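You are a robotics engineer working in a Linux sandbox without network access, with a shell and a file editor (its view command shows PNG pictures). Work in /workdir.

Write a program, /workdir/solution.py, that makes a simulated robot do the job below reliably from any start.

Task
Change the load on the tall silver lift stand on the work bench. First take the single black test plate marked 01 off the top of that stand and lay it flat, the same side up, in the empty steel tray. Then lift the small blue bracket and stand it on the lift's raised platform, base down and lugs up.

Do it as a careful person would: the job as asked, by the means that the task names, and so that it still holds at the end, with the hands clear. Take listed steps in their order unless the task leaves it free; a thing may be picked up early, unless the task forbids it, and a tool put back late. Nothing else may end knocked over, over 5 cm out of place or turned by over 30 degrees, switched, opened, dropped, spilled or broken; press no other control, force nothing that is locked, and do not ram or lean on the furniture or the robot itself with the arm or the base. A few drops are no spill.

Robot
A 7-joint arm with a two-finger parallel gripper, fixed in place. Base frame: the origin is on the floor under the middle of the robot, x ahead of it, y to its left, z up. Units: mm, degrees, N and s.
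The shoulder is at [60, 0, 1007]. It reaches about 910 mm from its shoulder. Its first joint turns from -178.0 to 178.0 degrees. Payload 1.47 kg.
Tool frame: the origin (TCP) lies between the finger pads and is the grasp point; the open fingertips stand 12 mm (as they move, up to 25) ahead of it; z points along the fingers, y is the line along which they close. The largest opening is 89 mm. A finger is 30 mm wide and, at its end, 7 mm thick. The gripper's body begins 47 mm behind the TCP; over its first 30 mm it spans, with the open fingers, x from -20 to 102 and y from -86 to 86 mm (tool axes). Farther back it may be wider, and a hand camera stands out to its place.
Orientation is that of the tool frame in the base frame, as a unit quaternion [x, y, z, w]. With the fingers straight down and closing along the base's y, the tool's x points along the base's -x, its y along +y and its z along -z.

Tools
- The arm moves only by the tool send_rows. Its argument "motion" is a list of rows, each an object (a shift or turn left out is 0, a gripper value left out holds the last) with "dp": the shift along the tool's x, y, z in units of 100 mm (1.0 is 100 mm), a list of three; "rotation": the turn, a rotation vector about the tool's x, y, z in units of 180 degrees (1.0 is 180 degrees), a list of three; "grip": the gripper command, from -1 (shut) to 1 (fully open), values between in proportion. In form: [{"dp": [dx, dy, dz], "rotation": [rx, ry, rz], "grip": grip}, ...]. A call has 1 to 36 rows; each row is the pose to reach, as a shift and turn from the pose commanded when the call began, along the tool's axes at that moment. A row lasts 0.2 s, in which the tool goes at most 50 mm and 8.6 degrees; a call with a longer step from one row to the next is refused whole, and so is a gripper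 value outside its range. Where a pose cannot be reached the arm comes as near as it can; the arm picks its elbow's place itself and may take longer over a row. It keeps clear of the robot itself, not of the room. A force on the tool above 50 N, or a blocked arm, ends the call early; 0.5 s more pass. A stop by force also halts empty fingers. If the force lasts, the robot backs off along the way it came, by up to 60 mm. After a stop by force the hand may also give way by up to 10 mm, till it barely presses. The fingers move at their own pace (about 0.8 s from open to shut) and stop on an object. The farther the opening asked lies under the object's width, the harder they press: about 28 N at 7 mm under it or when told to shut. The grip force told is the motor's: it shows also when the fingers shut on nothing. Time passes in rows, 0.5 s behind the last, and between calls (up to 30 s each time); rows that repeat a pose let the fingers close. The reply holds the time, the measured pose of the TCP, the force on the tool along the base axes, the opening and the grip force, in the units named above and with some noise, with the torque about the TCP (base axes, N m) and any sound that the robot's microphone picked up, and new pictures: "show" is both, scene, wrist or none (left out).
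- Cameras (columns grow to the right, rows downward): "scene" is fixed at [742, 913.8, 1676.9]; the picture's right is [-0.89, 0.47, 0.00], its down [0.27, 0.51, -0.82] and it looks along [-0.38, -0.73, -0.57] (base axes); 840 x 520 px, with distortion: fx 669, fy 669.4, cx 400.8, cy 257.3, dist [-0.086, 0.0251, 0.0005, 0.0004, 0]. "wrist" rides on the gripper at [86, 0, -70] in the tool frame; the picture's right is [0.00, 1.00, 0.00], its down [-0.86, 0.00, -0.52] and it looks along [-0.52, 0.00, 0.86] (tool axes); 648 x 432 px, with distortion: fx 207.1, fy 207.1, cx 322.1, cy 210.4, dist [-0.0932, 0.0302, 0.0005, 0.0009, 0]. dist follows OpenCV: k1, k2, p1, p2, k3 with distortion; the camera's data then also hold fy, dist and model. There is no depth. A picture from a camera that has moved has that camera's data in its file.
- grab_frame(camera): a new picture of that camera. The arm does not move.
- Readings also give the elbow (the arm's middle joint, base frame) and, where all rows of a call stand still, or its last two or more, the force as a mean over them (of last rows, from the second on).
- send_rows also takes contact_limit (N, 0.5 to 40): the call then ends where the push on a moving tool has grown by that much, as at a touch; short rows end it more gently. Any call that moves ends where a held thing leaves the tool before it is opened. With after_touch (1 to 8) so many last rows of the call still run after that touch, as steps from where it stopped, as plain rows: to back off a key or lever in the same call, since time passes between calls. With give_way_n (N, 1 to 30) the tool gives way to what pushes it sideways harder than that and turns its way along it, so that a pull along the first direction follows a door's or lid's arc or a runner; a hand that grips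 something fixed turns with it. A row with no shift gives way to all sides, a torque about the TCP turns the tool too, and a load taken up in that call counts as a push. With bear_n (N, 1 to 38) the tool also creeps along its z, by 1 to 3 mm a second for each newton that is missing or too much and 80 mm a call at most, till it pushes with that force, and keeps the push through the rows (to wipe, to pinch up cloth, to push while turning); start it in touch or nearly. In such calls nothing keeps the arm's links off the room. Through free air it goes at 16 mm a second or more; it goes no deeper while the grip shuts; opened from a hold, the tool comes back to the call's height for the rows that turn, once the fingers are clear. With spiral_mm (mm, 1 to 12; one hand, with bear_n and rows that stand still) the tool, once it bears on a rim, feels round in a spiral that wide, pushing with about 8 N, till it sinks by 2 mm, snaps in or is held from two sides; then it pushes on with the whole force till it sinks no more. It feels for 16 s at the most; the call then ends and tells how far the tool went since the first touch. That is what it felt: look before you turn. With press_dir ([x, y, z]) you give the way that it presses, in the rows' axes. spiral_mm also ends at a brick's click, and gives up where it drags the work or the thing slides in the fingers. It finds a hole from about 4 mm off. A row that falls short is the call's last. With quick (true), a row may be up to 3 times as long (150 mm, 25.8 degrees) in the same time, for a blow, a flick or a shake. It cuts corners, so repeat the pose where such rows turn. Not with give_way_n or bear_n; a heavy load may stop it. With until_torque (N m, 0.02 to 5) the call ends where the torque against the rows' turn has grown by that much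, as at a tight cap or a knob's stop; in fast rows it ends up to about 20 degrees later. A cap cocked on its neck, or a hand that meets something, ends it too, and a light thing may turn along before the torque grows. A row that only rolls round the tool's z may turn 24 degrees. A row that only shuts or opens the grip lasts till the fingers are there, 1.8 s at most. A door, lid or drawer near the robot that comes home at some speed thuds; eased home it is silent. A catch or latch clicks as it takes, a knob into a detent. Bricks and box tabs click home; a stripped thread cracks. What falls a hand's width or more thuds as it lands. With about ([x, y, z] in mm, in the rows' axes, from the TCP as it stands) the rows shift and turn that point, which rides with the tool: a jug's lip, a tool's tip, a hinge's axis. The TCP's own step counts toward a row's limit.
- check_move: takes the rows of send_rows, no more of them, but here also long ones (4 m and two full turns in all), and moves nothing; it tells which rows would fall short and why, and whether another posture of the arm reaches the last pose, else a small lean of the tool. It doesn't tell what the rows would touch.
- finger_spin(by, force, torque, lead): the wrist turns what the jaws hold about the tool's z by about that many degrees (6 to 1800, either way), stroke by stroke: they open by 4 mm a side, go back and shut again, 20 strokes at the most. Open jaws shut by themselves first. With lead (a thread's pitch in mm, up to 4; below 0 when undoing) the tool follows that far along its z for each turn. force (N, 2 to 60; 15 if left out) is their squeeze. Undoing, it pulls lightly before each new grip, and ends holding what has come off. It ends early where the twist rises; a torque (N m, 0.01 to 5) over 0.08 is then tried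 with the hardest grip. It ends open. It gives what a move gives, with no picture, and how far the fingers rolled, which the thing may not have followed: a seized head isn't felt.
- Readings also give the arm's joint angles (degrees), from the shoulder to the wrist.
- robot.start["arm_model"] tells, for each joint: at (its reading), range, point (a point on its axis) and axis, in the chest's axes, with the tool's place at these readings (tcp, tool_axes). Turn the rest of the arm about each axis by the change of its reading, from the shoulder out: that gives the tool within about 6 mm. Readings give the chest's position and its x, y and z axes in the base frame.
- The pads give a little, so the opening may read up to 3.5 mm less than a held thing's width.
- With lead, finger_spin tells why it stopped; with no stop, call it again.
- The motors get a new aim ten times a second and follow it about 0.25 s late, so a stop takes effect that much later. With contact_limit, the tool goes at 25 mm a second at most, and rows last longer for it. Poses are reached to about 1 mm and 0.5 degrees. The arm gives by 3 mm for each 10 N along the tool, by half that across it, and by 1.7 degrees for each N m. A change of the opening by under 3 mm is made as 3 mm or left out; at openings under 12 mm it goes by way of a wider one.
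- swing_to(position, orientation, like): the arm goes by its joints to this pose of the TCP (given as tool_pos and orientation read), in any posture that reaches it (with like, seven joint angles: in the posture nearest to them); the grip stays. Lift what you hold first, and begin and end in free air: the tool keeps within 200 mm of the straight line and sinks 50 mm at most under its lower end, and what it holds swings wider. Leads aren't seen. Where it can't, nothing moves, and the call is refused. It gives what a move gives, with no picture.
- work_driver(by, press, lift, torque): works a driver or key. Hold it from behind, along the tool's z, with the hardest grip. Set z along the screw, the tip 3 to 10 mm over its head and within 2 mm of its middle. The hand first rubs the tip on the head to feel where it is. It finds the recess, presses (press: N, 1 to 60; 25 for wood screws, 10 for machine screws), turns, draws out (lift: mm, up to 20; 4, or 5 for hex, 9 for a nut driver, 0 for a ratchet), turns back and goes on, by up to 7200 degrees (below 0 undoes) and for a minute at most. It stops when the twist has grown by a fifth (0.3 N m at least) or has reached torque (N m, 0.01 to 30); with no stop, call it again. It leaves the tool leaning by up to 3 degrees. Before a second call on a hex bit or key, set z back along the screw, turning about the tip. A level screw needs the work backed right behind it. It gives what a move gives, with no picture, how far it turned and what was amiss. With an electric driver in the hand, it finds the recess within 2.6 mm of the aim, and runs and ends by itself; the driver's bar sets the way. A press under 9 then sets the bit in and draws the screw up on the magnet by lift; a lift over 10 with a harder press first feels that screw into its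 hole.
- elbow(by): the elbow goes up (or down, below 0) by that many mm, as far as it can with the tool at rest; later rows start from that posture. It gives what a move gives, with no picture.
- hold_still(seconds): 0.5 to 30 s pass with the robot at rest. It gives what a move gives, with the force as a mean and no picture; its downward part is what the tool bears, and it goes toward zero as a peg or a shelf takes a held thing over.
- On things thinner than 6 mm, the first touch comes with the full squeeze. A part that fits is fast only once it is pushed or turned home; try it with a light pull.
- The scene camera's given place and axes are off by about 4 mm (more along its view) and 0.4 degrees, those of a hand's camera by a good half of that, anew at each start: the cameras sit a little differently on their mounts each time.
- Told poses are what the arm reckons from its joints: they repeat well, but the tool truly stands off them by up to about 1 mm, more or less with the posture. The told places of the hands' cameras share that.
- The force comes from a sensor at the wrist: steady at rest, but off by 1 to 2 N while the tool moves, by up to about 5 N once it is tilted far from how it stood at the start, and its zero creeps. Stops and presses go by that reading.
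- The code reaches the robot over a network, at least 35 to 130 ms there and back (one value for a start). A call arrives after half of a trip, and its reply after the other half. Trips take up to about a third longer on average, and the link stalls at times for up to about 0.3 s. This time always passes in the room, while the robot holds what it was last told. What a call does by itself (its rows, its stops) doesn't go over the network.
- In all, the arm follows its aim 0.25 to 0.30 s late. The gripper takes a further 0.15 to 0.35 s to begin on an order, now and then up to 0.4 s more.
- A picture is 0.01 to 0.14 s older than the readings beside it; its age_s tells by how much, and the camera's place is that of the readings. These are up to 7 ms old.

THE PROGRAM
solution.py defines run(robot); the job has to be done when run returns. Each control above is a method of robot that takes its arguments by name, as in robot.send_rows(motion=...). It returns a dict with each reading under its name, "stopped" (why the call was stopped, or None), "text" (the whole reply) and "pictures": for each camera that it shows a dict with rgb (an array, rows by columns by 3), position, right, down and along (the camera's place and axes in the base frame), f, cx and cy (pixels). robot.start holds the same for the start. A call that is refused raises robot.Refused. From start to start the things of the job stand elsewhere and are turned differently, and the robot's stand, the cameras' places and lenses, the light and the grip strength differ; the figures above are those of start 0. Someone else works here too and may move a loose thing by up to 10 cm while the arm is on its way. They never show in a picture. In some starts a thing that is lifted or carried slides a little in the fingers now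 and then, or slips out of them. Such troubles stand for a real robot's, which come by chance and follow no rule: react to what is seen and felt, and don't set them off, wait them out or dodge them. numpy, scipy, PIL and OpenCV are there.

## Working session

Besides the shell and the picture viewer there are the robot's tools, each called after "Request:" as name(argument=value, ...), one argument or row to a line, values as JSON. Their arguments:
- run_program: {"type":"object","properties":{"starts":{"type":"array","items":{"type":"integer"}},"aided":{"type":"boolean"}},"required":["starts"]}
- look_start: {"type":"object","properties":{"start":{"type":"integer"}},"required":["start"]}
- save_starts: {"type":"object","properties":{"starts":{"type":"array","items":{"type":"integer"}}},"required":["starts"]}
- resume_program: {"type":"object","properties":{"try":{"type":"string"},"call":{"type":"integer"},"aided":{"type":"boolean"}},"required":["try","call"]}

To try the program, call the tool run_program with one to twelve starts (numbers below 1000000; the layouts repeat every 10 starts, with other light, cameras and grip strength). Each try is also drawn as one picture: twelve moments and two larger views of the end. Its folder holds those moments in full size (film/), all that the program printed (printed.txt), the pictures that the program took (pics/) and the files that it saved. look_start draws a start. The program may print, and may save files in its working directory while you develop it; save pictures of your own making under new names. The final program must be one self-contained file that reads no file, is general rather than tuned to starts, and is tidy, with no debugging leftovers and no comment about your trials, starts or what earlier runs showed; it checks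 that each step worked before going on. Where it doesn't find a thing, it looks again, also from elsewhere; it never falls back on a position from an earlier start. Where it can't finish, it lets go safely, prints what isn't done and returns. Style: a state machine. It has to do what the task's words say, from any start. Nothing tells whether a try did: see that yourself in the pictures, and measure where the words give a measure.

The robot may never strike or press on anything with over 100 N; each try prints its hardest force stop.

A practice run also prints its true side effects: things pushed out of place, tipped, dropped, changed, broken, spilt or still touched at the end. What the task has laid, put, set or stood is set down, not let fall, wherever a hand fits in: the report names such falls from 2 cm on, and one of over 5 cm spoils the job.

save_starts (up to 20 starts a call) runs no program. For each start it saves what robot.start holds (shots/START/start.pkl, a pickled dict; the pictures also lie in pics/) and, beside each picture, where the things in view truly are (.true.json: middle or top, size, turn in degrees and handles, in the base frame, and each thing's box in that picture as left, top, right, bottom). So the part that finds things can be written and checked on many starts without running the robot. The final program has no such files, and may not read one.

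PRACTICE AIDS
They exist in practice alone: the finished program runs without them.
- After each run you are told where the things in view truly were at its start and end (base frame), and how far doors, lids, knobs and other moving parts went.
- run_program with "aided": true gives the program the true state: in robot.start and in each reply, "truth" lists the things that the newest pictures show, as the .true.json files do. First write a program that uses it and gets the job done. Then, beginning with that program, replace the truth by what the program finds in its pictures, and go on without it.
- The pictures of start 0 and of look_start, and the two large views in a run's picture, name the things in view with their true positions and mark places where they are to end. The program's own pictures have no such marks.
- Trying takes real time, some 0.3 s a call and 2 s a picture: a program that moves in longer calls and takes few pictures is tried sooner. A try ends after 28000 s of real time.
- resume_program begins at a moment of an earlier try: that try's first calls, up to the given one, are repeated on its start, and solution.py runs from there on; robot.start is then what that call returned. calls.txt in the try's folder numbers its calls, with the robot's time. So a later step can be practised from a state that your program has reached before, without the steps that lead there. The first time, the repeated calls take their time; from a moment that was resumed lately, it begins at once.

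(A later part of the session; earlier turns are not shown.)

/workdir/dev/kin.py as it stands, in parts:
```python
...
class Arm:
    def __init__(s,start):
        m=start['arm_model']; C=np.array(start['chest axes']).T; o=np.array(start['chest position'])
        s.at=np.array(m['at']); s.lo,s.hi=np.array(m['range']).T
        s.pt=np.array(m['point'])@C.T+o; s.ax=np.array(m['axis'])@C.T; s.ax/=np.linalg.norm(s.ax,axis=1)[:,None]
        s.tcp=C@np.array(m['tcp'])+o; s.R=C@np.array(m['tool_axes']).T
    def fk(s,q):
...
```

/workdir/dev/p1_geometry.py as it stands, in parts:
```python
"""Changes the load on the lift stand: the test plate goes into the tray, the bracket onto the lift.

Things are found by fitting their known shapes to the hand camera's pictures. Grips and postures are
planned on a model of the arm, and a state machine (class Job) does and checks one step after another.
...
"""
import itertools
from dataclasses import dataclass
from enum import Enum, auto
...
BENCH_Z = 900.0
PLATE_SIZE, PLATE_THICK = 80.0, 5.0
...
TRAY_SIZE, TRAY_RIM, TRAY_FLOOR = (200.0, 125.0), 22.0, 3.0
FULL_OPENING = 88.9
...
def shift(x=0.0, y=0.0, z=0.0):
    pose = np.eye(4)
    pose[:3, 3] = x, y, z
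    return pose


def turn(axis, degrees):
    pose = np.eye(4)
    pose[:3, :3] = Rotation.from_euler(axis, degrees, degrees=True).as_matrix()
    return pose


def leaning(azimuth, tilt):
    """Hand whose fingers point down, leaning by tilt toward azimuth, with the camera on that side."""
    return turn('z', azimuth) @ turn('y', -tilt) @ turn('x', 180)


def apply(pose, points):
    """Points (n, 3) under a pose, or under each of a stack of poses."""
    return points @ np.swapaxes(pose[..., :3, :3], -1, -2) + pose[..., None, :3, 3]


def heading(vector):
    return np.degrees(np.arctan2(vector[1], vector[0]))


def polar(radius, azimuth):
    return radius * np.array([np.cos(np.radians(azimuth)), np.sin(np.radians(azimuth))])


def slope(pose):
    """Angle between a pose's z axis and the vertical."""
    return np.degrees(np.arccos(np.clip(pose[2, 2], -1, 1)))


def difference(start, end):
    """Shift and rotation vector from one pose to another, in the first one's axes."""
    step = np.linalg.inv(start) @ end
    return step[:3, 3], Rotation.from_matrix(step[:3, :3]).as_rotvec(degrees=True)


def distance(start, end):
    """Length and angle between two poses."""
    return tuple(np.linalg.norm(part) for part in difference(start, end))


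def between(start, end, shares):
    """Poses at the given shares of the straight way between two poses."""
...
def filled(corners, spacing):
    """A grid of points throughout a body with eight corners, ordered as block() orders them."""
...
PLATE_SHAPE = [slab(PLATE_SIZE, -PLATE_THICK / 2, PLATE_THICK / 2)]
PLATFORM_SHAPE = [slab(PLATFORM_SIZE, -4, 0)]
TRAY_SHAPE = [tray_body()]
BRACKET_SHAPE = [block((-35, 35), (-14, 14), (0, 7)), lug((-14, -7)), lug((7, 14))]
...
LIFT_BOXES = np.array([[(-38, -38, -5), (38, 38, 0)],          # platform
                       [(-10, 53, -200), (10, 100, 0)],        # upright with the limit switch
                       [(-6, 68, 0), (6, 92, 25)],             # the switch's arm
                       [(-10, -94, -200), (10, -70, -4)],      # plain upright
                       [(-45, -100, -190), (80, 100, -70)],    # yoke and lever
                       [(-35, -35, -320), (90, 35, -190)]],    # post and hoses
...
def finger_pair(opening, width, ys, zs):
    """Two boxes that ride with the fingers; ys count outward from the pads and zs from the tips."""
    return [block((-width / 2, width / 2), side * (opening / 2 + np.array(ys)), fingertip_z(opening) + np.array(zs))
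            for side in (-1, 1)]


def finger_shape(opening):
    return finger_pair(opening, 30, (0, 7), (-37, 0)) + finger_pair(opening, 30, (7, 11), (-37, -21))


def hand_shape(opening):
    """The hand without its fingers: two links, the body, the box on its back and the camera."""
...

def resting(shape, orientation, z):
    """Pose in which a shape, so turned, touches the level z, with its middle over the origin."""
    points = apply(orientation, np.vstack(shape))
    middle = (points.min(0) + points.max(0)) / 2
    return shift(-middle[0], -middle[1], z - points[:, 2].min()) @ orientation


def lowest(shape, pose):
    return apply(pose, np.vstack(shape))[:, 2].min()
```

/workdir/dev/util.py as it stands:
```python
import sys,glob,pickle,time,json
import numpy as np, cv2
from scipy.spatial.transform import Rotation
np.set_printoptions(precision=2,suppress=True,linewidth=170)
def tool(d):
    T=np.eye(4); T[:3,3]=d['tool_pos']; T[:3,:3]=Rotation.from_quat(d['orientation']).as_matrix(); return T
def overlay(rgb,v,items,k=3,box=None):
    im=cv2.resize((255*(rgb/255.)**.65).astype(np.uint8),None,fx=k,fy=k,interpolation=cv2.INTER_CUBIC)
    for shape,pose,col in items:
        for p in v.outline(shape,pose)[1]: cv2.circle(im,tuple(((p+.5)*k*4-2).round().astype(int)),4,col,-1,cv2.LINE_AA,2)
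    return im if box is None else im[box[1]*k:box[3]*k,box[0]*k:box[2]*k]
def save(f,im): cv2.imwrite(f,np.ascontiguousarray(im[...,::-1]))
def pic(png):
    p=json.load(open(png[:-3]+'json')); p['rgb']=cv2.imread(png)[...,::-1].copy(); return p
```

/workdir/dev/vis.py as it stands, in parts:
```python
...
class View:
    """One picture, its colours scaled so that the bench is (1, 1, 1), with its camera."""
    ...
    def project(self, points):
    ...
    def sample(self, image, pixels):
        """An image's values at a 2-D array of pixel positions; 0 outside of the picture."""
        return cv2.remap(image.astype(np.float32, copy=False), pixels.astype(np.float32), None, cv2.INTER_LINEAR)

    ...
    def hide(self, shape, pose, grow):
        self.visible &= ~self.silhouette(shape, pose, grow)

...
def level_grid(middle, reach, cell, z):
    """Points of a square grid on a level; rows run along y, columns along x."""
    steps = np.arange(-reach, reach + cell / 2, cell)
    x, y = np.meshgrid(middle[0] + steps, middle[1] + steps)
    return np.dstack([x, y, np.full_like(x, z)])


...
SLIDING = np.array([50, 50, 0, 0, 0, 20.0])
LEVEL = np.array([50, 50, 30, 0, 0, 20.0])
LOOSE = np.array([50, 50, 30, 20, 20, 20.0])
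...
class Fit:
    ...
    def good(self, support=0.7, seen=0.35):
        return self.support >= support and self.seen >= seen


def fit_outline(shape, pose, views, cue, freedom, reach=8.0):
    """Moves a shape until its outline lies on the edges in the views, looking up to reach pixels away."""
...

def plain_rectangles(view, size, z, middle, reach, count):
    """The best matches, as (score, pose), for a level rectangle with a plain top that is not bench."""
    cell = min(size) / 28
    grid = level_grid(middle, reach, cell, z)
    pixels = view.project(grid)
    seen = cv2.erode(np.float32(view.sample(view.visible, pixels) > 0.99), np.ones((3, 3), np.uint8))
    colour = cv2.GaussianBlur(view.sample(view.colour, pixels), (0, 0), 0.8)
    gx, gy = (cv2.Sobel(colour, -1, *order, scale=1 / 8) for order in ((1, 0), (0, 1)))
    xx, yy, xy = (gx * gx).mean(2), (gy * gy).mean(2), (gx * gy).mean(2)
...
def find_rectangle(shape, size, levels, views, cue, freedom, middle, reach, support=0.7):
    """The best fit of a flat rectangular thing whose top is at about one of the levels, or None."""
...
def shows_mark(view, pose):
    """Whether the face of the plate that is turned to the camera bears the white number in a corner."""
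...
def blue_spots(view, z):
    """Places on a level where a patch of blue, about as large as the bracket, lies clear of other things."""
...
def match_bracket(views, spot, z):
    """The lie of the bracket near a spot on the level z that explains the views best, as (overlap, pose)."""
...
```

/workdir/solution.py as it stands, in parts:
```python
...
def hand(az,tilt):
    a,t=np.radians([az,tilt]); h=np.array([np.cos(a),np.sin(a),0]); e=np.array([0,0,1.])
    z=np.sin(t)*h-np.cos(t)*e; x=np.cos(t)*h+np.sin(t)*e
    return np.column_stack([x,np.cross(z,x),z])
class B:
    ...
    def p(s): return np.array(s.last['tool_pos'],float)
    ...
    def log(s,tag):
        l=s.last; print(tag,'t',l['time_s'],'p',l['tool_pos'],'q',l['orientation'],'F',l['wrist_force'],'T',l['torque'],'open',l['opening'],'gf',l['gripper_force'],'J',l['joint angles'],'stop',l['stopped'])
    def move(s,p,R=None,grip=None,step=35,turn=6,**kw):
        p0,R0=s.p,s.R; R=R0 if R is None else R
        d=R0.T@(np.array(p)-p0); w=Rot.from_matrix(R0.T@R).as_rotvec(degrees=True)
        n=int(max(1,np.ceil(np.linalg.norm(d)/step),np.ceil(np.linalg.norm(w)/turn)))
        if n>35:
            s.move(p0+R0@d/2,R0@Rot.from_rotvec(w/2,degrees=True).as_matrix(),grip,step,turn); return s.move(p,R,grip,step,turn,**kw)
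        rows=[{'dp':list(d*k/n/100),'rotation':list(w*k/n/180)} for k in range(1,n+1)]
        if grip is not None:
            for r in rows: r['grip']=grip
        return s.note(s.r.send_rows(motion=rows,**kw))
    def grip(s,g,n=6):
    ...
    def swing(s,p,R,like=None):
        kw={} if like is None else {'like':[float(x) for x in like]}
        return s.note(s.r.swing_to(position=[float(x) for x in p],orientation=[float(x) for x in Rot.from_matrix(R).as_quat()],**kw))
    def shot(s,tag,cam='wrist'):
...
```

```bash
cd /workdir; python3 - <<'E'
s=open('dev/p1_geometry.py').read()
s=s.replace("import itertools\nfrom dataclasses","import functools\nimport itertools\nfrom dataclasses")
open('dev/p1_geometry.py','w').write(s)
s=open('dev/p2_vision.py').read()
s=s.replace('''def plain_rectangles(''','''def mount_offset(picture, tool, opening):
    """How far the hand camera sits off its told place, judged by the fingertips in its picture, or None."""
    view = View(picture)
    view.hide(finger_pair(opening, 34, (9, 14), (-45, -19)) + finger_pair(opening, 34, (-4, 14), (-45, -30)), tool, 3)
    fit = Fit(tool, 0, 0)
    for reach in (10, 3):
        fit = fit_outline(finger_pair(opening, 29, (0.3, 7.8), (-40, -1.7)), fit.pose, [view], 'light',
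                          np.array([3, 3, 3, 0, 0, 0.0]), reach)
    return view.axes @ (tool - fit.pose)[:3, 3] if fit.good(0.75) else None


def plain_rectangles(''')
open('dev/p2_vision.py','w').write(s)
E
cat > dev/p3_models.py <<'E'
# ---------------------------------------------------------------- the arm and the room

class Arm:
    """Kinematics for many postures at once."""

    def __init__(self, start):
        model = start['arm_model']
        chest, tool = shift(*start['chest position']), shift(*model['tcp'])
        chest[:3, :3], tool[:3, :3] = np.transpose(start['chest axes']), np.transpose(model['tool_axes'])
        self.tool = chest @ tool
        self.tool[:3, :3] = Rotation.from_matrix(self.tool[:3, :3]).as_matrix()
        self.points = apply(chest, np.array(model['point'], float))
        self.axes = np.array(model['axis']) @ chest[:3, :3].T
        self.axes /= np.linalg.norm(self.axes, axis=1, keepdims=True)
        self.zero = np.array(model['at'], float)
        self.low, self.high = np.array(model['range'], float).T
        self.low[3] = 35.0                                     # keeps the elbow from stretching out
        self.shoulder = self.points[1]

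    def forward(self, joints):
        """The tool's poses, and a point on and the direction of each joint's axis."""
        frames = np.tile(np.eye(4), (len(joints), 1, 1))
        points, axes = [], []
        for point, axis, angles in zip(self.points, self.axes, np.radians(joints - self.zero).T):
            points.append(frames[:, :3, :3] @ point + frames[:, :3, 3])
            axes.append(frames[:, :3, :3] @ axis)
            step = np.tile(np.eye(4), (len(joints), 1, 1))
            step[:, :3, :3] = Rotation.from_rotvec(np.outer(angles, axis)).as_matrix()
            step[:, :3, 3] = point - step[:, :3, :3] @ point
            frames = frames @ step
        return frames @ self.tool, np.stack(points, 1), np.stack(axes, 1)

    def strain(self, joints):
        """Cost of each joint's angle: high near its limits, and for an elbow or wrist turned aside."""
        margin = np.maximum(np.minimum(joints - self.low, self.high - joints), 0)
        return 2 * np.exp(-margin / 10) + (joints / 90) ** 2 * np.array([0, 0, 0.6, 0, 0.1, 0, 0])

    def solve(self, poses, joints, rounds):
        """Postures near the given ones that reach the poses, and whether each does so within the limits."""
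        for left in range(rounds, -1, -1):
            tools, points, axes = self.forward(joints)
            twist = Rotation.from_matrix(poses[:, :3, :3] @ np.swapaxes(tools[:, :3, :3], 1, 2)).as_rotvec()
            error = np.c_[(poses - tools)[:, :3, 3] / 250, twist]
            if left == 0:
                break
            rates = np.concatenate([np.cross(axes, tools[:, None, :3, 3] - points) / 250, axes], 2)
            ease = np.clip(self.strain(joints - 1) - self.strain(joints + 1), -0.05, 0.05) * (left > 3)
            wanted = error - (ease[:, None] @ rates)[:, 0]
            gains = np.linalg.solve(np.swapaxes(rates, 1, 2) @ rates + 1e-3 * np.eye(6), wanted[..., None])
            step = np.degrees(ease + (rates @ gains)[..., 0])
            joints = joints + step * 25 / np.maximum(abs(step).max(1, keepdims=True), 25)
            joints[:, ::2] = (joints[:, ::2] + 180) % 360 - 180
            joints[:, 1::2] = np.clip(joints[:, 1::2], self.low[1::2], self.high[1::2])
        inside = np.minimum(joints - self.low, self.high - joints).min(1) > 5
        return joints, inside & (abs(error).max(1) < 0.01)

    def seeds(self, poses):
        """Postures to start from, several for each pose: the elbow up and the wrist in different ways."""
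        wrists = list(itertools.product((0, 90, 170, -90), (60, -60)))
        joints = np.array([[heading(pose[:3, 3] - 200 * pose[:3, 2] - self.shoulder), 0, 0, 110, *wrist, 0]
                           for pose in poses for wrist in wrists], float)
        left = np.swapaxes(self.forward(joints)[0][:, :3, :3], 1, 2) @ np.repeat(poses, len(wrists), 0)[:, :3, :3]
        joints[:, 6] = np.degrees(np.arctan2(left[:, 1, 0] - left[:, 0, 1], left[:, 0, 0] + left[:, 1, 1]))
        return joints.reshape(len(poses), len(wrists), 7)

    def follow(self, poses, joints):
        """The postures along a row of close poses, or None where the arm cannot follow them smoothly."""
        path = [joints]
        for pose in poses:
            solved, reached = self.solve(pose[None], path[-1][None], 5)
            if not reached[0] or abs(solved[0] - path[-1]).max() > 60:
                return None
            path.append(solved[0])
        return np.array(path[1:])

    def spheres(self, joints):
        """Centres and radii of spheres that cover the arm from the hand's flange to the elbow."""
        tools, points, _ = self.forward(joints)
        elbow, wrist = points[:, 3:4], points[:, 5:6]
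        forearm = wrist + np.linspace(0, 1, 6)[:, None] * (elbow - wrist)
        flange = apply(tools, np.array([[0, 0, -150.0], [0, 0, -200], [0, 0, -247]]))
        return np.concatenate([flange, forearm], 1), np.array([52, 52, 55] + [65] * 6)


@functools.lru_cache(maxsize=None)
def hand_spheres(opening):
    """Points that fill the hand, and the room that each of them needs."""
    fingers = np.vstack([filled(part, 5) for part in finger_shape(opening)])
    rest = np.vstack([filled(part, 15) for part in hand_shape(opening)])
    return np.vstack([fingers, rest]), np.r_[np.zeros(len(fingers)), np.full(len(rest), 4.0)]


class Room:
    """What is known of the bench: the lift, the tray, and where other things lie."""
    CELL, REACH = 3.0, 900.0

    def __init__(self, shoulder):
        self.shoulder = shoulder
        self.lift = self.tray = None
        self.grid = level_grid(shoulder, self.REACH, self.CELL, BENCH_Z)
        self.seen = np.zeros(self.grid.shape[:2], bool)
        self.bare = np.zeros_like(self.seen)
        self.heights = np.zeros(self.seen.shape)

    def set_lift(self, platform):
        """Takes a level pose on the platform's top, of which any side may face the robot."""
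        yaw = heading(platform[:3, 0])
        yaw += 90 * np.round((heading(platform[:3, 3] - self.shoulder) - yaw) / 90)
        self.lift = shift(*platform[:3, 3]) @ turn('z', yaw)

    def at_lift(self, pose):
        return self.lift is not None and np.linalg.norm((pose - self.lift)[:3, 3]) < 90

    def tray_margin(self, points):
        """How far points lie inside of the tray's outer edge."""
        return (np.array(TRAY_SIZE) / 2 - abs(apply(np.linalg.inv(self.tray), points)[..., :2])).min(-1)

    def level_at(self, spot):
        """Height of the surface that a thing at this spot would lie on."""
        if self.at_lift(shift(*spot)):
            return self.lift[2, 3]
        return BENCH_Z + TRAY_FLOOR * (self.tray is not None and self.tray_margin(spot[None])[0] > 0)

    def forget(self):
        self.seen[:] = self.bare[:] = False

    def note(self, view):
        pixels = view.project(self.grid)
        visible = view.sample(view.visible, pixels) > 0.99
        self.seen |= visible
        self.bare |= visible & (view.sample(view.bench, pixels) > 0.99)

    def cells(self, points):
        index = np.round((points[..., :2] - self.grid[0, 0, :2]) / self.CELL).astype(int)
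        return np.clip(index, 0, len(self.grid) - 1)

    def footprint(self, shape, pose, grow):
        mask = np.zeros(self.seen.shape, np.uint8)
        cv2.fillConvexPoly(mask, cv2.convexHull(np.int32(self.cells(apply(pose, np.vstack(shape))))), 1)
        return cv2.dilate(mask, self.disc(2 * grow)) > 0

    def disc(self, diameter):
        return cv2.getStructuringElement(cv2.MORPH_ELLIPSE, (int(diameter / self.CELL) // 2 * 2 + 1,) * 2)

    def update(self, shape, pose, thin_things=True):
        """Makes the height map, without the thing in hand. Other things are taken to be the taller the wider."""
        self.bare |= self.footprint(shape, pose, 6) & (pose[2, 3] < BENCH_Z + 60)
        if self.tray is not None:
            self.bare |= self.footprint(TRAY_SHAPE, self.tray, 9)
        top = np.zeros(self.seen.shape, np.uint8)
        if self.bare.any():
            cv2.fillConvexPoly(top, cv2.convexHull(cv2.findNonZero(np.uint8(self.bare))), 1)
        things = np.uint8(self.seen & ~self.bare) & cv2.erode(top, self.disc(30))
        self.heights[:] = 0
        for width, height in ((6, 9 * thin_things), (24, 45), (100, 120)):
            self.heights[cv2.morphologyEx(things, cv2.MORPH_OPEN, self.disc(width)) > 0] = height
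        if self.tray is not None:
            margin = self.tray_margin(self.grid)
            self.heights[margin > -3] = TRAY_RIM
            self.heights[margin > 7] = TRAY_FLOOR

    def clearance(self, points, radii):
        """For each set of spheres, the least gap to the bench, the things on it and the lift."""
        column, row = np.moveaxis(self.cells(points), -1, 0)
        gaps = points[..., 2] - BENCH_Z - self.heights[row, column]
        if self.lift is not None:
            local = apply(np.linalg.inv(self.lift), points)
            near = abs(local[..., :2]).max(-1) < 220
            for low, high in LIFT_BOXES:
                outside = np.maximum(low - local[near], local[near] - high)
                gaps[near] = np.minimum(gaps[near], np.linalg.norm(np.maximum(outside, 0), axis=1)
                                        + np.minimum(outside.max(1), 0))
        return (gaps - radii).min(-1)

    def free_spots(self, near):
        """A few well separated places on the bare bench, handy for the arm and not far from a given one."""
        room = cv2.distanceTransform(np.uint8(self.bare & (self.heights == 0)), cv2.DIST_L2, 5) * self.CELL
        radius = np.linalg.norm((self.grid - self.shoulder)[..., :2], axis=-1)
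        merit = np.minimum(room, 110) - 0.25 * abs(radius - 440) - 0.1 * np.linalg.norm(self.grid - near, axis=-1)
        merit[room < 62] = -np.inf
        spots = []
        while len(spots) < 3 and np.isfinite(merit.max()):
            spots.append(self.grid[np.unravel_index(merit.argmax(), merit.shape)])
            merit[np.linalg.norm(self.grid - spots[-1], axis=-1) < 80] = -np.inf
        return spots

    def approach(self, tool):
        """The poses passed on the way to a grip: the gate, out in the open, and the hover just over it."""
        up = np.array([0, 0, 1.0]) - tool[2, 1] * tool[:3, 1]
        if self.at_lift(tool):
            hover = shift(*32 * up) @ tool
            return shift(*-125 * self.lift[:3, 0] + (0, 0, 10)) @ hover, hover
        hover = shift(*65 * up) @ tool
        return shift(z=110) @ hover, hover


# ---------------------------------------------------------------- the two loads

@dataclass(eq=False)
class Grip:
    tool: np.ndarray       # the tool's pose in the load's frame
    width: float
    opening: float         # before and after the hold
    cost: float
    failures: int = 0


def centred(orientation, width, low, inside, middle):
    """The tool pose, so turned, whose fingers come down to low and touch the load round x = middle.

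    The fingers close along y; inside(x, z) tells where they meet the load. Also gives the share of a pad in touch.
    """
    pad = apply(orientation, filled(finger_shape(width)[0], 1.0))
    rise, slide = low - pad[:, 2].min(), middle - pad[pad[:, 2].argmin(), 0]
    for _ in range(4):
        touching = inside(pad[:, 0] + slide, pad[:, 2] + rise)
        if touching.any():
            slide = middle - pad[touching, 0].mean()
    return shift(slide, 0, rise) @ orientation, max(touching.mean(), 1e-3)


class Plate:
    name = 'the test plate'
    task = 'lay the test plate in the tray, the same side up'
    shape, cue = PLATE_SHAPE, 'colour'

    def __init__(self):
        self.pose = None       # its z axis comes out of the marked face
        self.grips = []
        for tilt, depth, off in itertools.product((-30, -15, 0, 15, 30, 35, 40, 45, 50, 55, 60, 65),
                                                  (12, 6, -0.4), (0, -18, 18)):
            tool, share = centred(leaning(0, tilt), PLATE_SIZE, -PLATE_THICK / 2 - depth,
                                  lambda x, z: abs(z) < PLATE_THICK / 2, off)
            cost = 0.2 / np.sqrt(share) + 0.25 * (12 - depth) + abs(tilt) / 60 + abs(off) / 12
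            self.grips += [Grip(turn('x', flip) @ turn('z', yaw) @ tool, PLATE_SIZE, 85.8, cost)
                           for flip in (0, 180) for yaw in range(0, 360, 90)]

    def leads(self, views, room):
        matches = [match for view in views for z in (BENCH_Z + 5, BENCH_Z + 30)
                   for match in plain_rectangles(view, (PLATE_SIZE,) * 2, z, room.lift[:3, 3] * 0.7, 450, 3)]
        return [pose[:3, 3] for _, pose in sorted(matches, key=lambda match: -match[0])]

    def recognise(self, views, spot, room):
        level = room.level_at(spot)
        fit = find_rectangle(self.shape, (PLATE_SIZE,) * 2, (level + 5, level + 25), views, self.cue, LOOSE, spot, 170)
        if fit is None:
            return None
        pose, level = fit.pose, room.level_at(fit.pose[:3, 3])
        if not -5 < lowest(self.shape, pose) - level < 50:
            return None
        if slope(pose) < 2.5 and abs(pose[2, 3] - level - PLATE_THICK / 2) < 2.5:
            flat = shift(*pose[:2, 3], level + PLATE_THICK / 2) @ turn('z', heading(pose[:3, 0]))
            pose = fit_outline(self.shape, flat, views, self.cue, SLIDING, 3).pose
        if any(shows_mark(view, pose) for view in views):
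            return pose
        return pose @ turn('x', 180) if pose[2, 3] > level + 1 else None

    def goals(self, room):
        return [(room.tray @ shift(x, 0, TRAY_FLOOR + PLATE_THICK / 2) @ turn('z', yaw), abs(x) / 60)
                for x in (0, -30, 30) for yaw in range(0, 360, 90)]

    def halfway_lies(self):
        """Ways to put it down for a new grip, the more useful first: face up, or standing on an edge."""
        return [[np.eye(4)], [turn('y', 90) @ turn('z', yaw) for yaw in range(0, 360, 90)]]

    def is_placed(self, room):
        return (slope(self.pose) < 4 and room.tray_margin(apply(self.pose, self.shape[0])).min() > 0
                and self.pose[2, 3] < BENCH_Z + TRAY_FLOOR + PLATE_THICK + 2)


class Bracket:
    name = 'the blue bracket'
    task = "stand the blue bracket on the lift's platform"
    shape, cue = BRACKET_SHAPE, 'yellow'

    def __init__(self):
        self.pose = None
        self.grips = []
        for tilt, low in itertools.product([*range(-30, 30, 15), *range(30, 106, 5)], (3, 9, 15)):
            over_faces = centred(leaning(0, tilt), 28, low,
                                 lambda x, z: (z < 23) & (abs(x) < 15) | (np.hypot(x, z - 23) < 15), 0)
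            over_flanks = centred(leaning(0, tilt), 30, low + 5, lambda x, z: (z < 23) & (abs(abs(x) - 10.5) < 3.5), 0)
            for (tool, share), width, yaws in ((over_faces, 28, (0, 180)), (over_flanks, 30, (90, 270))):
                cost = 0.5 / np.sqrt(share) + abs(tilt) / 60 + low / 15 + (width > 28)
                self.grips += [Grip(turn('z', yaw) @ tool, width, 54.0, cost) for yaw in yaws if share > 0.02]

    def leads(self, views, room):
        spots = [spot for view in views for spot in blue_spots(view, BENCH_Z + 17)]
        return sorted(spots, key=lambda spot: np.linalg.norm(spot - room.shoulder))

    def recognise(self, views, spot, room):
        level = room.level_at(spot)
        spots = [min(found, key=lambda other: np.linalg.norm(other - spot))
                 for found in (blue_spots(view, level + 17) for view in views) if found]
        if not spots or np.linalg.norm(np.mean(spots, 0) - spot) > 250:
            return None
        spot = np.mean(spots, 0)
        overlap, pose = match_bracket(views, spot, room.level_at(spot))
        return pose if overlap > 0.62 else None

    def goals(self, room):
        return [(room.lift @ turn('z', yaw), 0.0) for yaw in range(0, 360, 90)]

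    def halfway_lies(self):
        """Ways to put it down for a new grip: on its base, or so near to that that it settles there."""
        return [[np.eye(4)], [turn('y', tilt) for tilt in (-35, -20, 20, 35)]]

    def is_placed(self, room):
        x, y, z = difference(room.lift, self.pose)[0]
        return slope(self.pose) < 8 and max(abs(x), abs(y)) < 18 and abs(z) < 6


E
cat > dev/p4_motion.py <<'E'
# ---------------------------------------------------------------- moving and looking

class Setback(Exception):
    """A step did not work out; the state machine tries it another way."""


class Dropped(Setback):
    pass


class Rig:
    """The robot, with what it holds: planned moves, the gripper and the cameras."""
    TRAVEL_GAP = 12.0

    def __init__(self, robot):
        self.robot, self.reading = robot, robot.start
        self.arm = Arm(robot.start)
        self.room = Room(self.arm.shoulder)
        self.held = self.grip = None
        self.way_out = []
        self.offsets = []
        camera = View(robot.start['pictures']['wrist'])
        self.camera = shift(*camera.origin)
        self.camera[:3, :3] = camera.axes.T
        self.camera = np.linalg.inv(self.pose) @ self.camera

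    @property
    def pose(self):
        pose = shift(*self.reading['tool_pos'])
        pose[:3, :3] = Rotation.from_quat(self.reading['orientation']).as_matrix()
        return pose

    @property
    def joints(self):
        return np.array(self.reading['joint angles'], float)

    @property
    def opening(self):
        return float(np.clip(self.reading['opening'], 0, FULL_OPENING))

    @property
    def held_pose(self):
        return self.pose @ np.linalg.inv(self.grip.tool)

    def call(self, control, **arguments):
        """Runs a control and tells why it stopped early, if it did."""
        try:
            self.reading = getattr(self.robot, control)(**arguments)
        except self.robot.Refused as refusal:
            raise Setback(f'{control} was refused: {refusal}') from None
        stopped = self.reading['stopped']
        if self.held and (self.opening < self.grip.width - 6 or 'left the tool' in (stopped or '')):
            raise Dropped(f'{self.held.name} left the fingers')
        return stopped

    def rows(self, poses):
        steps = (difference(self.pose, pose) for pose in poses)
        return [{'dp': (move / 100).tolist(), 'rotation': (spin / 180).tolist()} for move, spin in steps]

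    def glide(self, target, step=40.0):
        """Goes straight to a pose, starting and ending gently, by at most step mm a row."""
        length, angle = distance(self.pose, target)
        count = int(np.pi / 2 * max(length / step, angle / 8)) + 1
        if count > 36:
            self.glide(between(self.pose, target, [0.5])[0], step)
            return self.glide(target, step)
        shares = (1 - np.cos(np.pi * np.arange(1, count + 1) / count)) / 2
        stopped = self.call('send_rows', motion=self.rows(between(self.pose, target, shares)))
        length, angle = distance(self.pose, target)
        if length > 6 or angle > 3:
            raise Setback(f'a move fell short: {stopped}')

    def trim(self, target):
        """Takes out what is left between the tool and a pose that it has just gone to."""
        for _ in range(2):
            length, angle = distance(self.pose, target)
            if length > 0.5 or angle > 0.4:
                self.glide(target, 3.0)

    def feel(self, target, step, force=3.0):
        """Goes slowly toward a pose; True if something was touched on the way."""
        count = int(np.clip(np.ceil(distance(self.pose, target)[0] / step), 1, 36))
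        poses = between(self.pose, target, np.arange(1, count + 1) / count)
        return bool(self.call('send_rows', motion=self.rows(poses), contact_limit=force))

    def set_opening(self, opening):
        if abs(opening - self.opening) > 1:
            self.call('send_rows', motion=[{'grip': 2 * opening / FULL_OPENING - 1}] * 2)

    def in_reach(self, poses):
        return 'every row is in reach' in self.robot.check_move(motion=self.rows(poses))['text']

    def look(self):
        """A new view from the hand camera, with the hand and what it holds masked out."""
        picture = self.robot.grab_frame(camera='wrist')['pictures']['wrist']
        if not self.held and self.opening > 84 and len(self.offsets) < 5:
            offset = mount_offset(picture, self.pose, self.opening)
            if offset is not None:
                self.offsets.append(offset)
        view = View(picture, np.median(self.offsets or [(0, 0, 0)], axis=0))
        view.hide(finger_shape(self.opening) + hand_shape(self.opening)[:3], self.pose, 3 if self.offsets else 9)
        if self.held:
            view.hide(self.held.shape, self.held_pose, 5)
        self.room.note(view)
        return view

    def look_from_outside(self):
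        view = View(self.robot.grab_frame(camera='scene')['pictures']['scene'])
        view.hide(finger_shape(self.opening) + hand_shape(self.opening), self.pose, 5)
        return view

    def hand_gaps(self, tools, opening):
        points, radii = hand_spheres(round(opening, 1))
        return self.room.clearance(apply(tools, points), radii)

    def postures(self, chains):
        """For each chain of poses, the best posture in which the arm can go along it, as cost and first joints."""
        seeds = self.arm.seeds(chains[:, 0])
        poses = np.repeat(chains, seeds.shape[1], 0)
        first, usable = self.arm.solve(poses[:, 0], seeds.reshape(-1, 7), 24)
        costs = abs(first - self.joints).max(1) / 200
        joints = first.copy()
        for index in range(chains.shape[1]):
            if not usable.any():
                break
            solved, reached = self.arm.solve(poses[usable, index], joints[usable], 7)
            centres, radii = self.arm.spheres(solved)
            off_column = np.linalg.norm((centres - self.arm.shoulder)[:, :4, :2], axis=-1) > 135
            reached &= (off_column | (centres[:, :4, 2] > self.arm.shoulder[2] + 160)).all(1)
            reached &= (self.room.clearance(centres, radii) > 10) & (abs(solved - joints[usable]).max(1) < 70)
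            costs[usable] += self.arm.strain(solved).sum(1) / 2
            joints[usable] = solved
            usable[usable] = reached
        costs = np.where(usable, costs, np.inf).reshape(seeds.shape[:2])
        return costs.min(1), first.reshape(seeds.shape)[np.arange(len(chains)), costs.argmin(1)]

    def is_clear(self, postures):
        """Whether the arm, the hand and what it holds keep clear of the room along a path."""
        tools = self.arm.forward(postures)[0]
        gaps = np.minimum(self.hand_gaps(tools, np.round(self.opening)), self.room.clearance(*self.arm.spheres(postures)))
        if self.held:
            points = np.vstack(self.held.shape + [filled(self.held.shape[0], 12)])
            gaps = np.minimum(gaps, self.room.clearance(apply(tools @ np.linalg.inv(self.grip.tool), points), 0))
        return gaps.min() > min(self.TRAVEL_GAP, gaps[0] - 1, gaps[-1] - 1)

    def straight_path(self, poses, joints):
        """The postures on straight ways through poses, or None where they are out of reach or not clear."""
        steps = []
        for start, end in zip(poses, poses[1:]):
            length, angle = distance(start, end)
            steps.extend(between(start, end, np.linspace(0, 1, int(max(length / 20, angle / 7)) + 2)))
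        path = self.arm.follow(steps, joints)
        return path if path is not None and self.is_clear(path) else None

    def leave(self):
        """Backs out of the place where the hand last worked."""
        while self.way_out:
            self.glide(self.way_out.pop(0), 25.0)

    def travel(self, target, gate, joints, then=()):
        """Goes to a target, if need be by way of its gate in the given posture, so that the poses then can follow."""
        self.leave()
        here = self.pose
        risen = shift(z=max(0.0, BENCH_Z + 200 - here[2, 3])) @ here
        middle = between(risen, gate, [0.5])[0]
        middle[:3, 3] = [*self.arm.shoulder[:2] + polar(380, heading(middle[:3, 3] - self.arm.shoulder)), BENCH_Z + 420]
        for route in ([target], [gate, target], [risen, gate, target], [risen, middle, gate, target]):
            path = self.straight_path([here] + route, self.joints)
            natural = path is not None and (self.held or abs(path[-1] - joints).max() < 70)
            if natural and self.in_reach(route + list(then)):
                for pose in route:
                    if max(distance(self.pose, pose)) > 1:
                        self.glide(pose)
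                return
        if risen[2, 3] > here[2, 3] + 1:
            if self.straight_path([here, risen], self.joints) is None:
                raise Setback('there is no clear way up')
            self.glide(risen)
        self.swing(gate, joints, middle)
        if not self.in_reach([target] + list(then)):
            raise Setback('the arm cannot get there')
        if max(distance(self.pose, target)) > 2:
            self.glide(target)

    def swing(self, pose, joints, by_way_of):
        """Changes posture by the joints; directly if that is clear, else with a stop high over the bench."""
        high = shift(*by_way_of[:3, 3]) @ leaning(heading(by_way_of[:3, 3] - self.arm.shoulder), 25)
        cost, resting_joints = self.postures(high[None, None])
        for stops in ([(pose, joints)], [(high, resting_joints[0]), (pose, joints)]):
            corners = [self.joints] + [stop[1] for stop in stops]
            if not all(self.is_clear(np.linspace(start, end, 40)) for start, end in zip(corners, corners[1:])):
                continue
            try:
                for stop, like in stops:
                    self.call('swing_to', position=stop[:3, 3].tolist(), like=like.tolist(),
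                              orientation=Rotation.from_matrix(stop[:3, :3]).as_quat().tolist())
            except Dropped:
                raise
            except Setback:
                continue
            if distance(self.pose, pose)[0] < 8:
                return
        raise Setback('there is no clear way there')

    def visit(self, poses, costs):
        """Goes to the cheapest of some poses in free air that it can get to, and tells which."""
        poses = np.array(poses)
        strain, joints = self.postures(poses[:, None])
        costs = np.where(self.hand_gaps(poses, FULL_OPENING) > 25, strain + costs, np.inf)
        for index in [index for index in np.argsort(costs)[:3] if np.isfinite(costs[index])]:
            gate = shift(z=max(0.0, BENCH_Z + 200 - poses[index][2, 3])) @ poses[index]
            try:
                self.travel(poses[index], gate, joints[index])
                return index
            except Dropped:
                raise
            except Setback:
                continue
        raise Setback('no place to look from can be reached')


# ---------------------------------------------------------------- planning grips

@dataclass
class Work:
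    """A pose of the tool at a load, for picking it up or putting it down."""
    tool: np.ndarray
    grip: Grip
    cost: float
    joints: np.ndarray = None      # the posture at its gate


def workable(rig, works, limit):
    """The cheapest of the works for which the hand has room and the arm a posture, with their whole cost."""
    works = sorted((work for work in works if work.tool[2, 2] < 0.3 and abs(work.tool[2, 1]) < 0.6),
                   key=lambda work: work.cost)
    found = []
    for first in range(0, len(works), 60):
        batch = [work for work in works[first:first + 60]
                 if rig.hand_gaps(work.tool, work.grip.opening) > 0.2
                 and rig.room.clearance(apply(work.tool, np.vstack(finger_shape(work.grip.width))), 0) > 0.2]
        if batch:
            costs, joints = rig.postures(np.array([(*rig.room.approach(work.tool), work.tool) for work in batch]))
            found += [Work(work.tool, work.grip, work.cost + cost, posture)
                      for work, cost, posture in zip(batch, costs, joints) if np.isfinite(cost)]
        if len(found) >= limit:
            break
    return sorted(found, key=lambda work: work.cost)[:limit]


def touchdown(load, goal, grip):
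    """The tool's pose at which the load, or the fingertips that reach past it, come down at a goal."""
    tool = goal @ grip.tool
    return shift(z=max(0.0, lowest(load.shape, goal) - lowest(finger_shape(grip.width), tool)) + 0.5) @ tool


def destinations(rig, load):
    """Lists of (pose, cost) where the load may be put: where it belongs, then places for a new grip."""
    yield load.goals(rig.room)
    spots = rig.room.free_spots(load.pose[:3, 3] * (1, 1, 0) + (0, 0, BENCH_Z))
    for lies in load.halfway_lies():
        yield [(shift(*spot[:2]) @ resting(load.shape, turn('z', heading(spot - rig.arm.shoulder) + yaw) @ lie, BENCH_Z),
                0.3 * rank + abs(lie[0, 2]))
               for rank, spot in enumerate(spots) for lie in lies for yaw in range(0, 360, 45)]


def plan_pick(rig, load):
    """The best grip on the load with which it can also be put where it belongs, or else a step nearer to that."""
    for thin_things in (True, False):
        rig.room.update(load.shape, load.pose, thin_things)
        picks = workable(rig, [Work(load.pose @ grip.tool, grip, grip.cost + 2 * grip.failures)
                               for grip in load.grips], 80)
        for goals in destinations(rig, load):
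            places = workable(rig, [Work(touchdown(load, goal, pick.grip), pick.grip, pick.cost + cost)
                                    for pick in picks for goal, cost in goals
                                    if abs((goal @ pick.grip.tool)[2, 1]) < 0.1], 25)
            if places:
                return next(pick for pick in picks if pick.grip is places[0].grip)
    raise Setback(f'there is no way to grip {load.name}')


def plan_place(rig, load, avoid):
    """Where to put the held load, as (work, whether that is where it belongs); not in the poses to avoid."""
    rig.room.update(load.shape, load.pose)
    for stage, goals in enumerate(destinations(rig, load)):
        works = [Work(touchdown(load, goal, rig.grip), rig.grip, cost)
                 for goal, cost in goals if abs((goal @ rig.grip.tool)[2, 1]) < 0.1]
        for work in works:
            work.cost += 2 * sum(max(distance(work.tool, pose)) < 15 for pose in avoid)
        places = workable(rig, works, 25)
        if places:
            return places[0], stage == 0
    raise Setback(f'there is no way to put {load.name} down')


E
cat > dev/p5_job.py <<'E'
# ---------------------------------------------------------------- the job

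class State(Enum):
    SURVEY = auto()        # find the lift, with the plate on it, and the tray
    SEARCH = auto()        # look over the bench for the load
    INSPECT = auto()       # look at it closely
    PICK = auto()
    PLACE = auto()
    CHECK = auto()         # see that it lies where it was put
    REVIEW = auto()        # see that both loads are still in place
    GIVE_UP = auto()
    DONE = auto()


class Job:
    TRIES = {State.SURVEY: 5, State.SEARCH: 8, State.INSPECT: 45, State.PICK: 25, State.PLACE: 25, State.REVIEW: 3}
    LOOKOUTS = [(-14, 14), (-35, 0), (35, 0), (-60, -25), (60, 25)]

    def __init__(self, robot):
        self.rig = Rig(robot)
        self.room = self.rig.room
        self.plate, self.bracket = Plate(), Bracket()
        self.to_do = [self.plate, self.bracket]
        self.handled = set()       # loads that the fingers have closed on
        self.set_down = set()      # loads last let go of where they belong
        self.leads = {self.plate: [], self.bracket: []}
        self.failed_places = []
        self.tries = dict.fromkeys(State, 0)
        self.trouble = None

        view = View(robot.start['pictures']['wrist'])
        grid = level_grid(self.room.shoulder, 700, 10, BENCH_Z)
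        offsets = (grid - self.room.shoulder)[view.sample(view.bench, view.project(grid)) > 0.5]
        self.facing = heading(offsets[np.linalg.norm(offsets, axis=1) < 700].sum(0))

    @property
    def load(self):
        return self.to_do[0]

    def run(self):
        state = State.SURVEY
        while state is not State.DONE:
            self.tries[state] += 1
            if self.tries[state] > self.TRIES.get(state, np.inf):
                state = State.GIVE_UP
            try:
                state = getattr(self, state.name.lower())()
            except Setback as setback:
                self.trouble = setback
                print(f'{state.name}: {setback}')
                state = self.after_setback(state, setback)

    def after_setback(self, state, setback):
        if isinstance(setback, Dropped):
            place = self.rig.held_pose[:3, 3]
            self.leads[self.load] = [np.array([*place[:2], BENCH_Z])]
            self.rig.held = None
            return State.INSPECT
        if self.rig.held:
            return State.PLACE
        if state in (State.PICK, State.CHECK):
            self.leads[self.load] = [self.load.pose[:3, 3]]
            return State.INSPECT
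        return state

    # ------------------------------------------------------------ looking

    def overview(self, attempt):
        """Two views of the whole bench from high up; other ones at each attempt."""
        views = []
        azimuths = self.facing + np.array(self.LOOKOUTS[attempt % len(self.LOOKOUTS)])
        for azimuth in sorted(azimuths, key=lambda a: abs(a - heading(self.rig.pose[:3, 3] - self.room.shoulder))):
            place = shift(*self.room.shoulder[:2] + polar(360, azimuth), BENCH_Z + 470)
            self.rig.visit([place @ leaning((azimuth + self.facing) / 2, tilt) for tilt in (40, 30, 50)], [0, 2, 2])
            if not self.rig.held:
                self.rig.set_opening(FULL_OPENING)
            views.append(self.rig.look())
        return views

    def close_views(self, spot):
        """Two views of a spot from near by, from different directions."""
        rig, views = self.rig, []
        outward = heading(spot - self.room.shoulder)
        poses, costs = [], []
        for azimuth, tilt, away in itertools.product(range(-90, 91, 30), (0, 15, 35, 50, 65, 80), (210, 300)):
            camera = leaning(outward + azimuth, tilt) @ rig.camera
            camera[:3, 3] = spot - away * camera[:3, 2]
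            poses.append(camera @ np.linalg.inv(rig.camera))
            costs.append(abs(azimuth) / 120 + abs(tilt - 31) / 40 + (away - 210) / 60)
        directions = (np.array(poses) @ rig.camera)[:, :3, 2]
        for _ in range(2):
            chosen = rig.visit(poses, costs)
            rig.set_opening(FULL_OPENING)
            views.append(rig.look())
            costs = costs + 10 * (directions @ directions[chosen] > np.cos(np.radians(25)))
        return views

    def find_tray(self, views, middle, reach):
        fit = find_rectangle(TRAY_SHAPE, TRAY_SIZE, [BENCH_Z + TRAY_RIM], views, 'yellow', SLIDING, middle, reach)
        if fit is not None:
            self.room.tray = fit.pose
        return fit is not None

    def refit_tray(self, views):
        """Follows the tray in new views; False if it is not to be seen in them."""
        fit = fit_outline(TRAY_SHAPE, self.room.tray, views, 'yellow', SLIDING, 10)
        if not fit.good(0.8, 0.3):
            return self.find_tray(views, self.room.tray[:3, 3], 200)
        self.room.tray = fit.pose
        return True

    def refit_load(self):
        """Measures the load again in a new view, and tells how far it was off."""
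        load, on_lift = self.load, self.load is self.plate and self.plate not in self.handled
        view = self.rig.look()
        fit = fit_outline(load.shape, load.pose, [view], load.cue, LEVEL if on_lift else SLIDING, 12)
        if not fit.good(0.65):
            raise Setback(f'{load.name} is not where it was')
        error, load.pose = distance(load.pose, fit.pose)[0], fit.pose
        if on_lift:
            self.room.set_lift(load.pose @ shift(z=-PLATE_THICK / 2))
        return error

    def refit_destination(self):
        """Measures the tray or the platform again while the load is held near it."""
        if self.load is self.bracket:
            fit = fit_outline(PLATFORM_SHAPE, self.room.lift, [self.rig.look()], 'colour', SLIDING)
            if not fit.good(0.65, 0.3):
                raise Setback("the lift's platform is not to be seen in its raised place")
            self.room.set_lift(fit.pose)
        elif not self.refit_tray([self.rig.look()]):
            self.rig.glide(shift(z=130) @ self.rig.pose)
            if not (self.refit_tray([self.rig.look()]) or self.refit_tray([self.rig.look_from_outside()])
                    or self.find_tray(self.overview(self.tries[State.PLACE]), self.room.tray[:3, 3], 450)):
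                raise Setback('the tray is not to be seen')

    # ------------------------------------------------------------ states

    def survey(self):
        views = self.overview(self.tries[State.SURVEY] - 1)
        fit = find_rectangle(PLATE_SHAPE, (PLATE_SIZE,) * 2, BENCH_Z + np.arange(220, 400, 30), views, 'colour', LEVEL,
                             self.room.shoulder[:2] + polar(600, self.facing), 380)
        if fit is not None and fit.pose[2, 3] > BENCH_Z + 180:
            self.plate.pose = fit.pose
            self.room.set_lift(fit.pose @ shift(z=-PLATE_THICK / 2))
            self.facing = heading(fit.pose[:3, 3] - self.room.shoulder)
        self.find_tray(views, self.room.shoulder[:2] + polar(400, self.facing), 500)
        if self.plate.pose is None or self.room.tray is None:
            raise Setback('the test plate or the tray is not to be seen')
        self.leads[self.bracket] = self.bracket.leads(views, self.room)[:1]
        return State.PICK

    def search(self):
        self.room.forget()
        views = self.overview(self.tries[State.SEARCH] - 1)
        self.refit_tray(views)
        leads = []
        for spot in self.load.leads(views, self.room):
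            if len(leads) < 3 and all(np.linalg.norm(spot - other) > 70 for other in leads):
                leads.append(spot)
        if self.load in self.handled:
            leads.insert(1, self.room.lift[:3, 3])
        self.leads[self.load] = leads
        return State.INSPECT

    def inspect(self):
        load = self.load
        if load is self.plate and load not in self.handled:
            return State.SURVEY
        if not self.leads[load]:
            return State.SEARCH
        spot = self.leads[load].pop(0)
        views = self.close_views(spot)
        if self.room.tray_margin(spot[None])[0] > -80:
            self.refit_tray(views)
        pose = load.recognise(views, spot, self.room)
        if pose is None:
            raise Setback(f'{load.name} is not there')
        load.pose = pose
        return self.next_load() if load in self.set_down and load.is_placed(self.room) else State.PICK

    def pick(self):
        rig, load = self.rig, self.load
        work = plan_pick(rig, load)
        grip = work.grip
        grip.failures += 1
        gate, hover = self.room.approach(work.tool)
        at_lift = self.room.at_lift(work.tool)
        rig.travel(gate if at_lift else hover, gate, work.joints, then=[hover, work.tool])
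        rig.set_opening(grip.opening)
        if at_lift:
            self.refit_load()
        for _ in range(3):
            gate, hover = self.room.approach(load.pose @ grip.tool)
            rig.way_out = [gate] if at_lift else []
            if max(distance(rig.pose, hover)) > 2:
                rig.glide(hover, 25.0)
            if self.refit_load() < 4:
                break

        tool = load.pose @ grip.tool
        gate, hover = self.room.approach(tool)
        rig.trim(hover)
        rig.way_out = [hover, gate] if at_lift else [hover]
        rig.feel(between(hover, tool, [0.45 if at_lift else 0.7])[0], 4.0) or rig.feel(tool, 2.0)
        if distance(rig.pose, tool)[0] > 2.5:
            raise Setback(f'the fingers met something on their way to {load.name}')
        rig.trim(tool)

        self.handled.add(load)
        self.set_down.discard(load)
        rig.set_opening(0)
        if abs(rig.opening - grip.width + 0.5) > 3.5:
            rig.set_opening(grip.opening)
            raise Setback(f'the fingers did not close on {load.name}')
        rig.held, rig.grip = load, grip
        rig.glide(rig.way_out.pop(0), 8.0)
        rig.leave()
        grip.failures -= 1
        return State.PLACE

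    def place(self):
        rig, load = self.rig, self.load
        for _ in range(4):
            work, final = plan_place(rig, load, self.failed_places)
            self.failed_places.append(work.tool)
            gate, hover = self.room.approach(work.tool)
            at_lift = self.room.at_lift(work.tool)
            rig.travel(gate if at_lift else hover, gate, work.joints, then=[hover, work.tool])
            before = self.room.lift if at_lift else self.room.tray
            if final:
                self.refit_destination()
            after = self.room.lift if at_lift else self.room.tray
            self.failed_places.pop()
            if distance(before, after)[0] < 10 and distance(before, after)[1] < 6 and distance(rig.pose, hover)[0] < 8 + 130 * at_lift:
                break
        else:
            raise Setback(f'the place for {load.name} keeps moving')

        tool = after @ np.linalg.inv(before) @ work.tool
        gate, hover = self.room.approach(tool)
        self.failed_places.append(tool)
        rig.way_out = [gate] if at_lift else []
        if max(distance(rig.pose, hover)) > 1.5:
            rig.glide(hover, 20.0)
        rig.way_out = [hover, gate] if at_lift else [hover]
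        if not (rig.feel(shift(z=20) @ tool, 4.0) or rig.feel(shift(z=-8) @ tool, 1.2)):
            raise Setback(f'nothing bears {load.name} there')
        height = rig.pose[2, 3] - tool[2, 3]
        if height > (24 if at_lift else 12):
            raise Setback(f'{load.name} met something on its way down')
        self.failed_places.pop()

        load.pose = shift(z=-height) @ rig.held_pose
        load.pose = shift(z=self.room.level_at(load.pose[:3, 3]) - lowest(load.shape, load.pose)) @ load.pose
        rig.held = None
        rig.set_opening(rig.grip.opening)
        rig.glide(rig.way_out.pop(0), 10.0)
        if final:
            self.set_down.add(load)
        return State.CHECK

    def check(self):
        rig, load = self.rig, self.load
        views = [rig.look()]
        if rig.way_out:
            rig.leave()
            views.append(rig.look())
        fit = fit_outline(load.shape, load.pose, views, load.cue, SLIDING, 12)
        if not fit.good():
            raise Setback(f'{load.name} does not lie as it was put')
        load.pose = fit.pose
        if load not in self.set_down:
            return State.PICK
        if load is self.plate and not (shows_mark(views[0], load.pose) and self.refit_tray(views)):
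            raise Setback('the plate is not seen face up in the tray')
        return self.next_load() if load.is_placed(self.room) else State.PICK

    def next_load(self):
        self.to_do.pop(0)
        return State.INSPECT if self.to_do else State.REVIEW

    def review(self):
        views = self.overview(0)
        self.refit_tray(views)
        for load in (self.plate, self.bracket):
            fit = fit_outline(load.shape, load.pose, views, load.cue, SLIDING, 3)
            if not (fit.good(0.6) and distance(fit.pose, load.pose)[0] < 10 and load.is_placed(self.room)):
                self.to_do.append(load)
                self.leads[load] = [load.pose[:3, 3]]
        return State.INSPECT if self.to_do else State.DONE

    def give_up(self):
        """Puts down what is held, on the bare bench if it can, and backs away."""
        rig = self.rig
        try:
            rig.leave()
            if rig.held:
                self.put_aside()
            rig.glide(shift(z=max(0.0, BENCH_Z + 200 - rig.pose[2, 3])) @ rig.pose)
        except Setback as setback:
            print(f'GIVE_UP: {setback}')
        for load in self.to_do:
            print(f'Not done: {load.task}. Last trouble: {self.trouble}')
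        return State.DONE

    def put_aside(self):
        rig = self.rig
        for spot in self.room.free_spots(rig.pose[:3, 3]):
            over = shift(*spot + (0, 0, 110) - rig.pose[:3, 3]) @ rig.pose
            if rig.straight_path([rig.pose, over], rig.joints) is not None and rig.in_reach([over]):
                rig.glide(over)
                break
        while rig.pose[2, 3] > BENCH_Z and not rig.feel(shift(z=-70) @ rig.pose, 2.0):
            pass
        rig.held = None
        rig.set_opening(rig.grip.opening)


def run(robot):
    Job(robot).run()
E
cat > dev/dbg.py <<'E'


# ================================================================ DEV ONLY
import time as _time, traceback as _tb
np.set_printoptions(precision=1, suppress=True, linewidth=170)
TRUTH = {}
class _Spy:
    def __init__(s, robot):
        s.r = robot; s.start = robot.start; s.Refused = robot.Refused; s.note(robot.start)
    def note(s, rep):
        for t in rep.get('truth') or []: TRUTH[t['name']] = t
        return rep
    def __getattr__(s, name):
        def f(**k):
            rep = s.note(getattr(s.r, name)(**k))
            if name == 'check_move':
                if 'every row' not in rep['text']: print('    check:', rep['text'][:150])
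            elif name == 'grab_frame': pass
            else: print(f"    {name[:5]} n={len(k.get('motion', []))} t={rep['time_s']} p={rep['tool_pos']} F={rep['wrist_force']} w={rep['opening']} J={np.round(rep['joint angles']).astype(int).tolist()} {(rep['stopped'] or '')[:50]}")
            return rep
        return f
def _desc(T): return f"{T[:3,3]} yaw {heading(T[:3,0]):.1f} slope {slope(T):.1f}"
def _tr(n):
    t = TRUTH.get(n); return '' if not t else f" TRUE {t.get('centre', t.get('top'))} {t.get('yaw')} tilt {t.get('tilt')} {t.get('foot_top_z')}"
def _wrap(name):
    old = getattr(Job, name)
    def new(self, *a):
        t0 = _time.process_time(); print(f'>> {name}')
        try: return old(self, *a)
        finally:
            l = self.to_do[0] if self.to_do else self.bracket
            if name in ('check', 'inspect') and l is self.bracket and l.pose is None: l = self.plate
            if l.pose is not None: print(f'<< {name} cpu {_time.process_time()-t0:.1f} {l.name} {_desc(l.pose)}' + _tr('black test plate' if l is self.plate else 'small blue bracket'))
            if name in ('survey', 'refit_destination') and self.room.tray is not None and self.room.lift is not None: print('   tray', _desc(self.room.tray), _tr('parts tray'), 'lift', _desc(self.room.lift), 'offs', np.array(self.rig.offsets).round(2).tolist())
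    setattr(Job, name, new)
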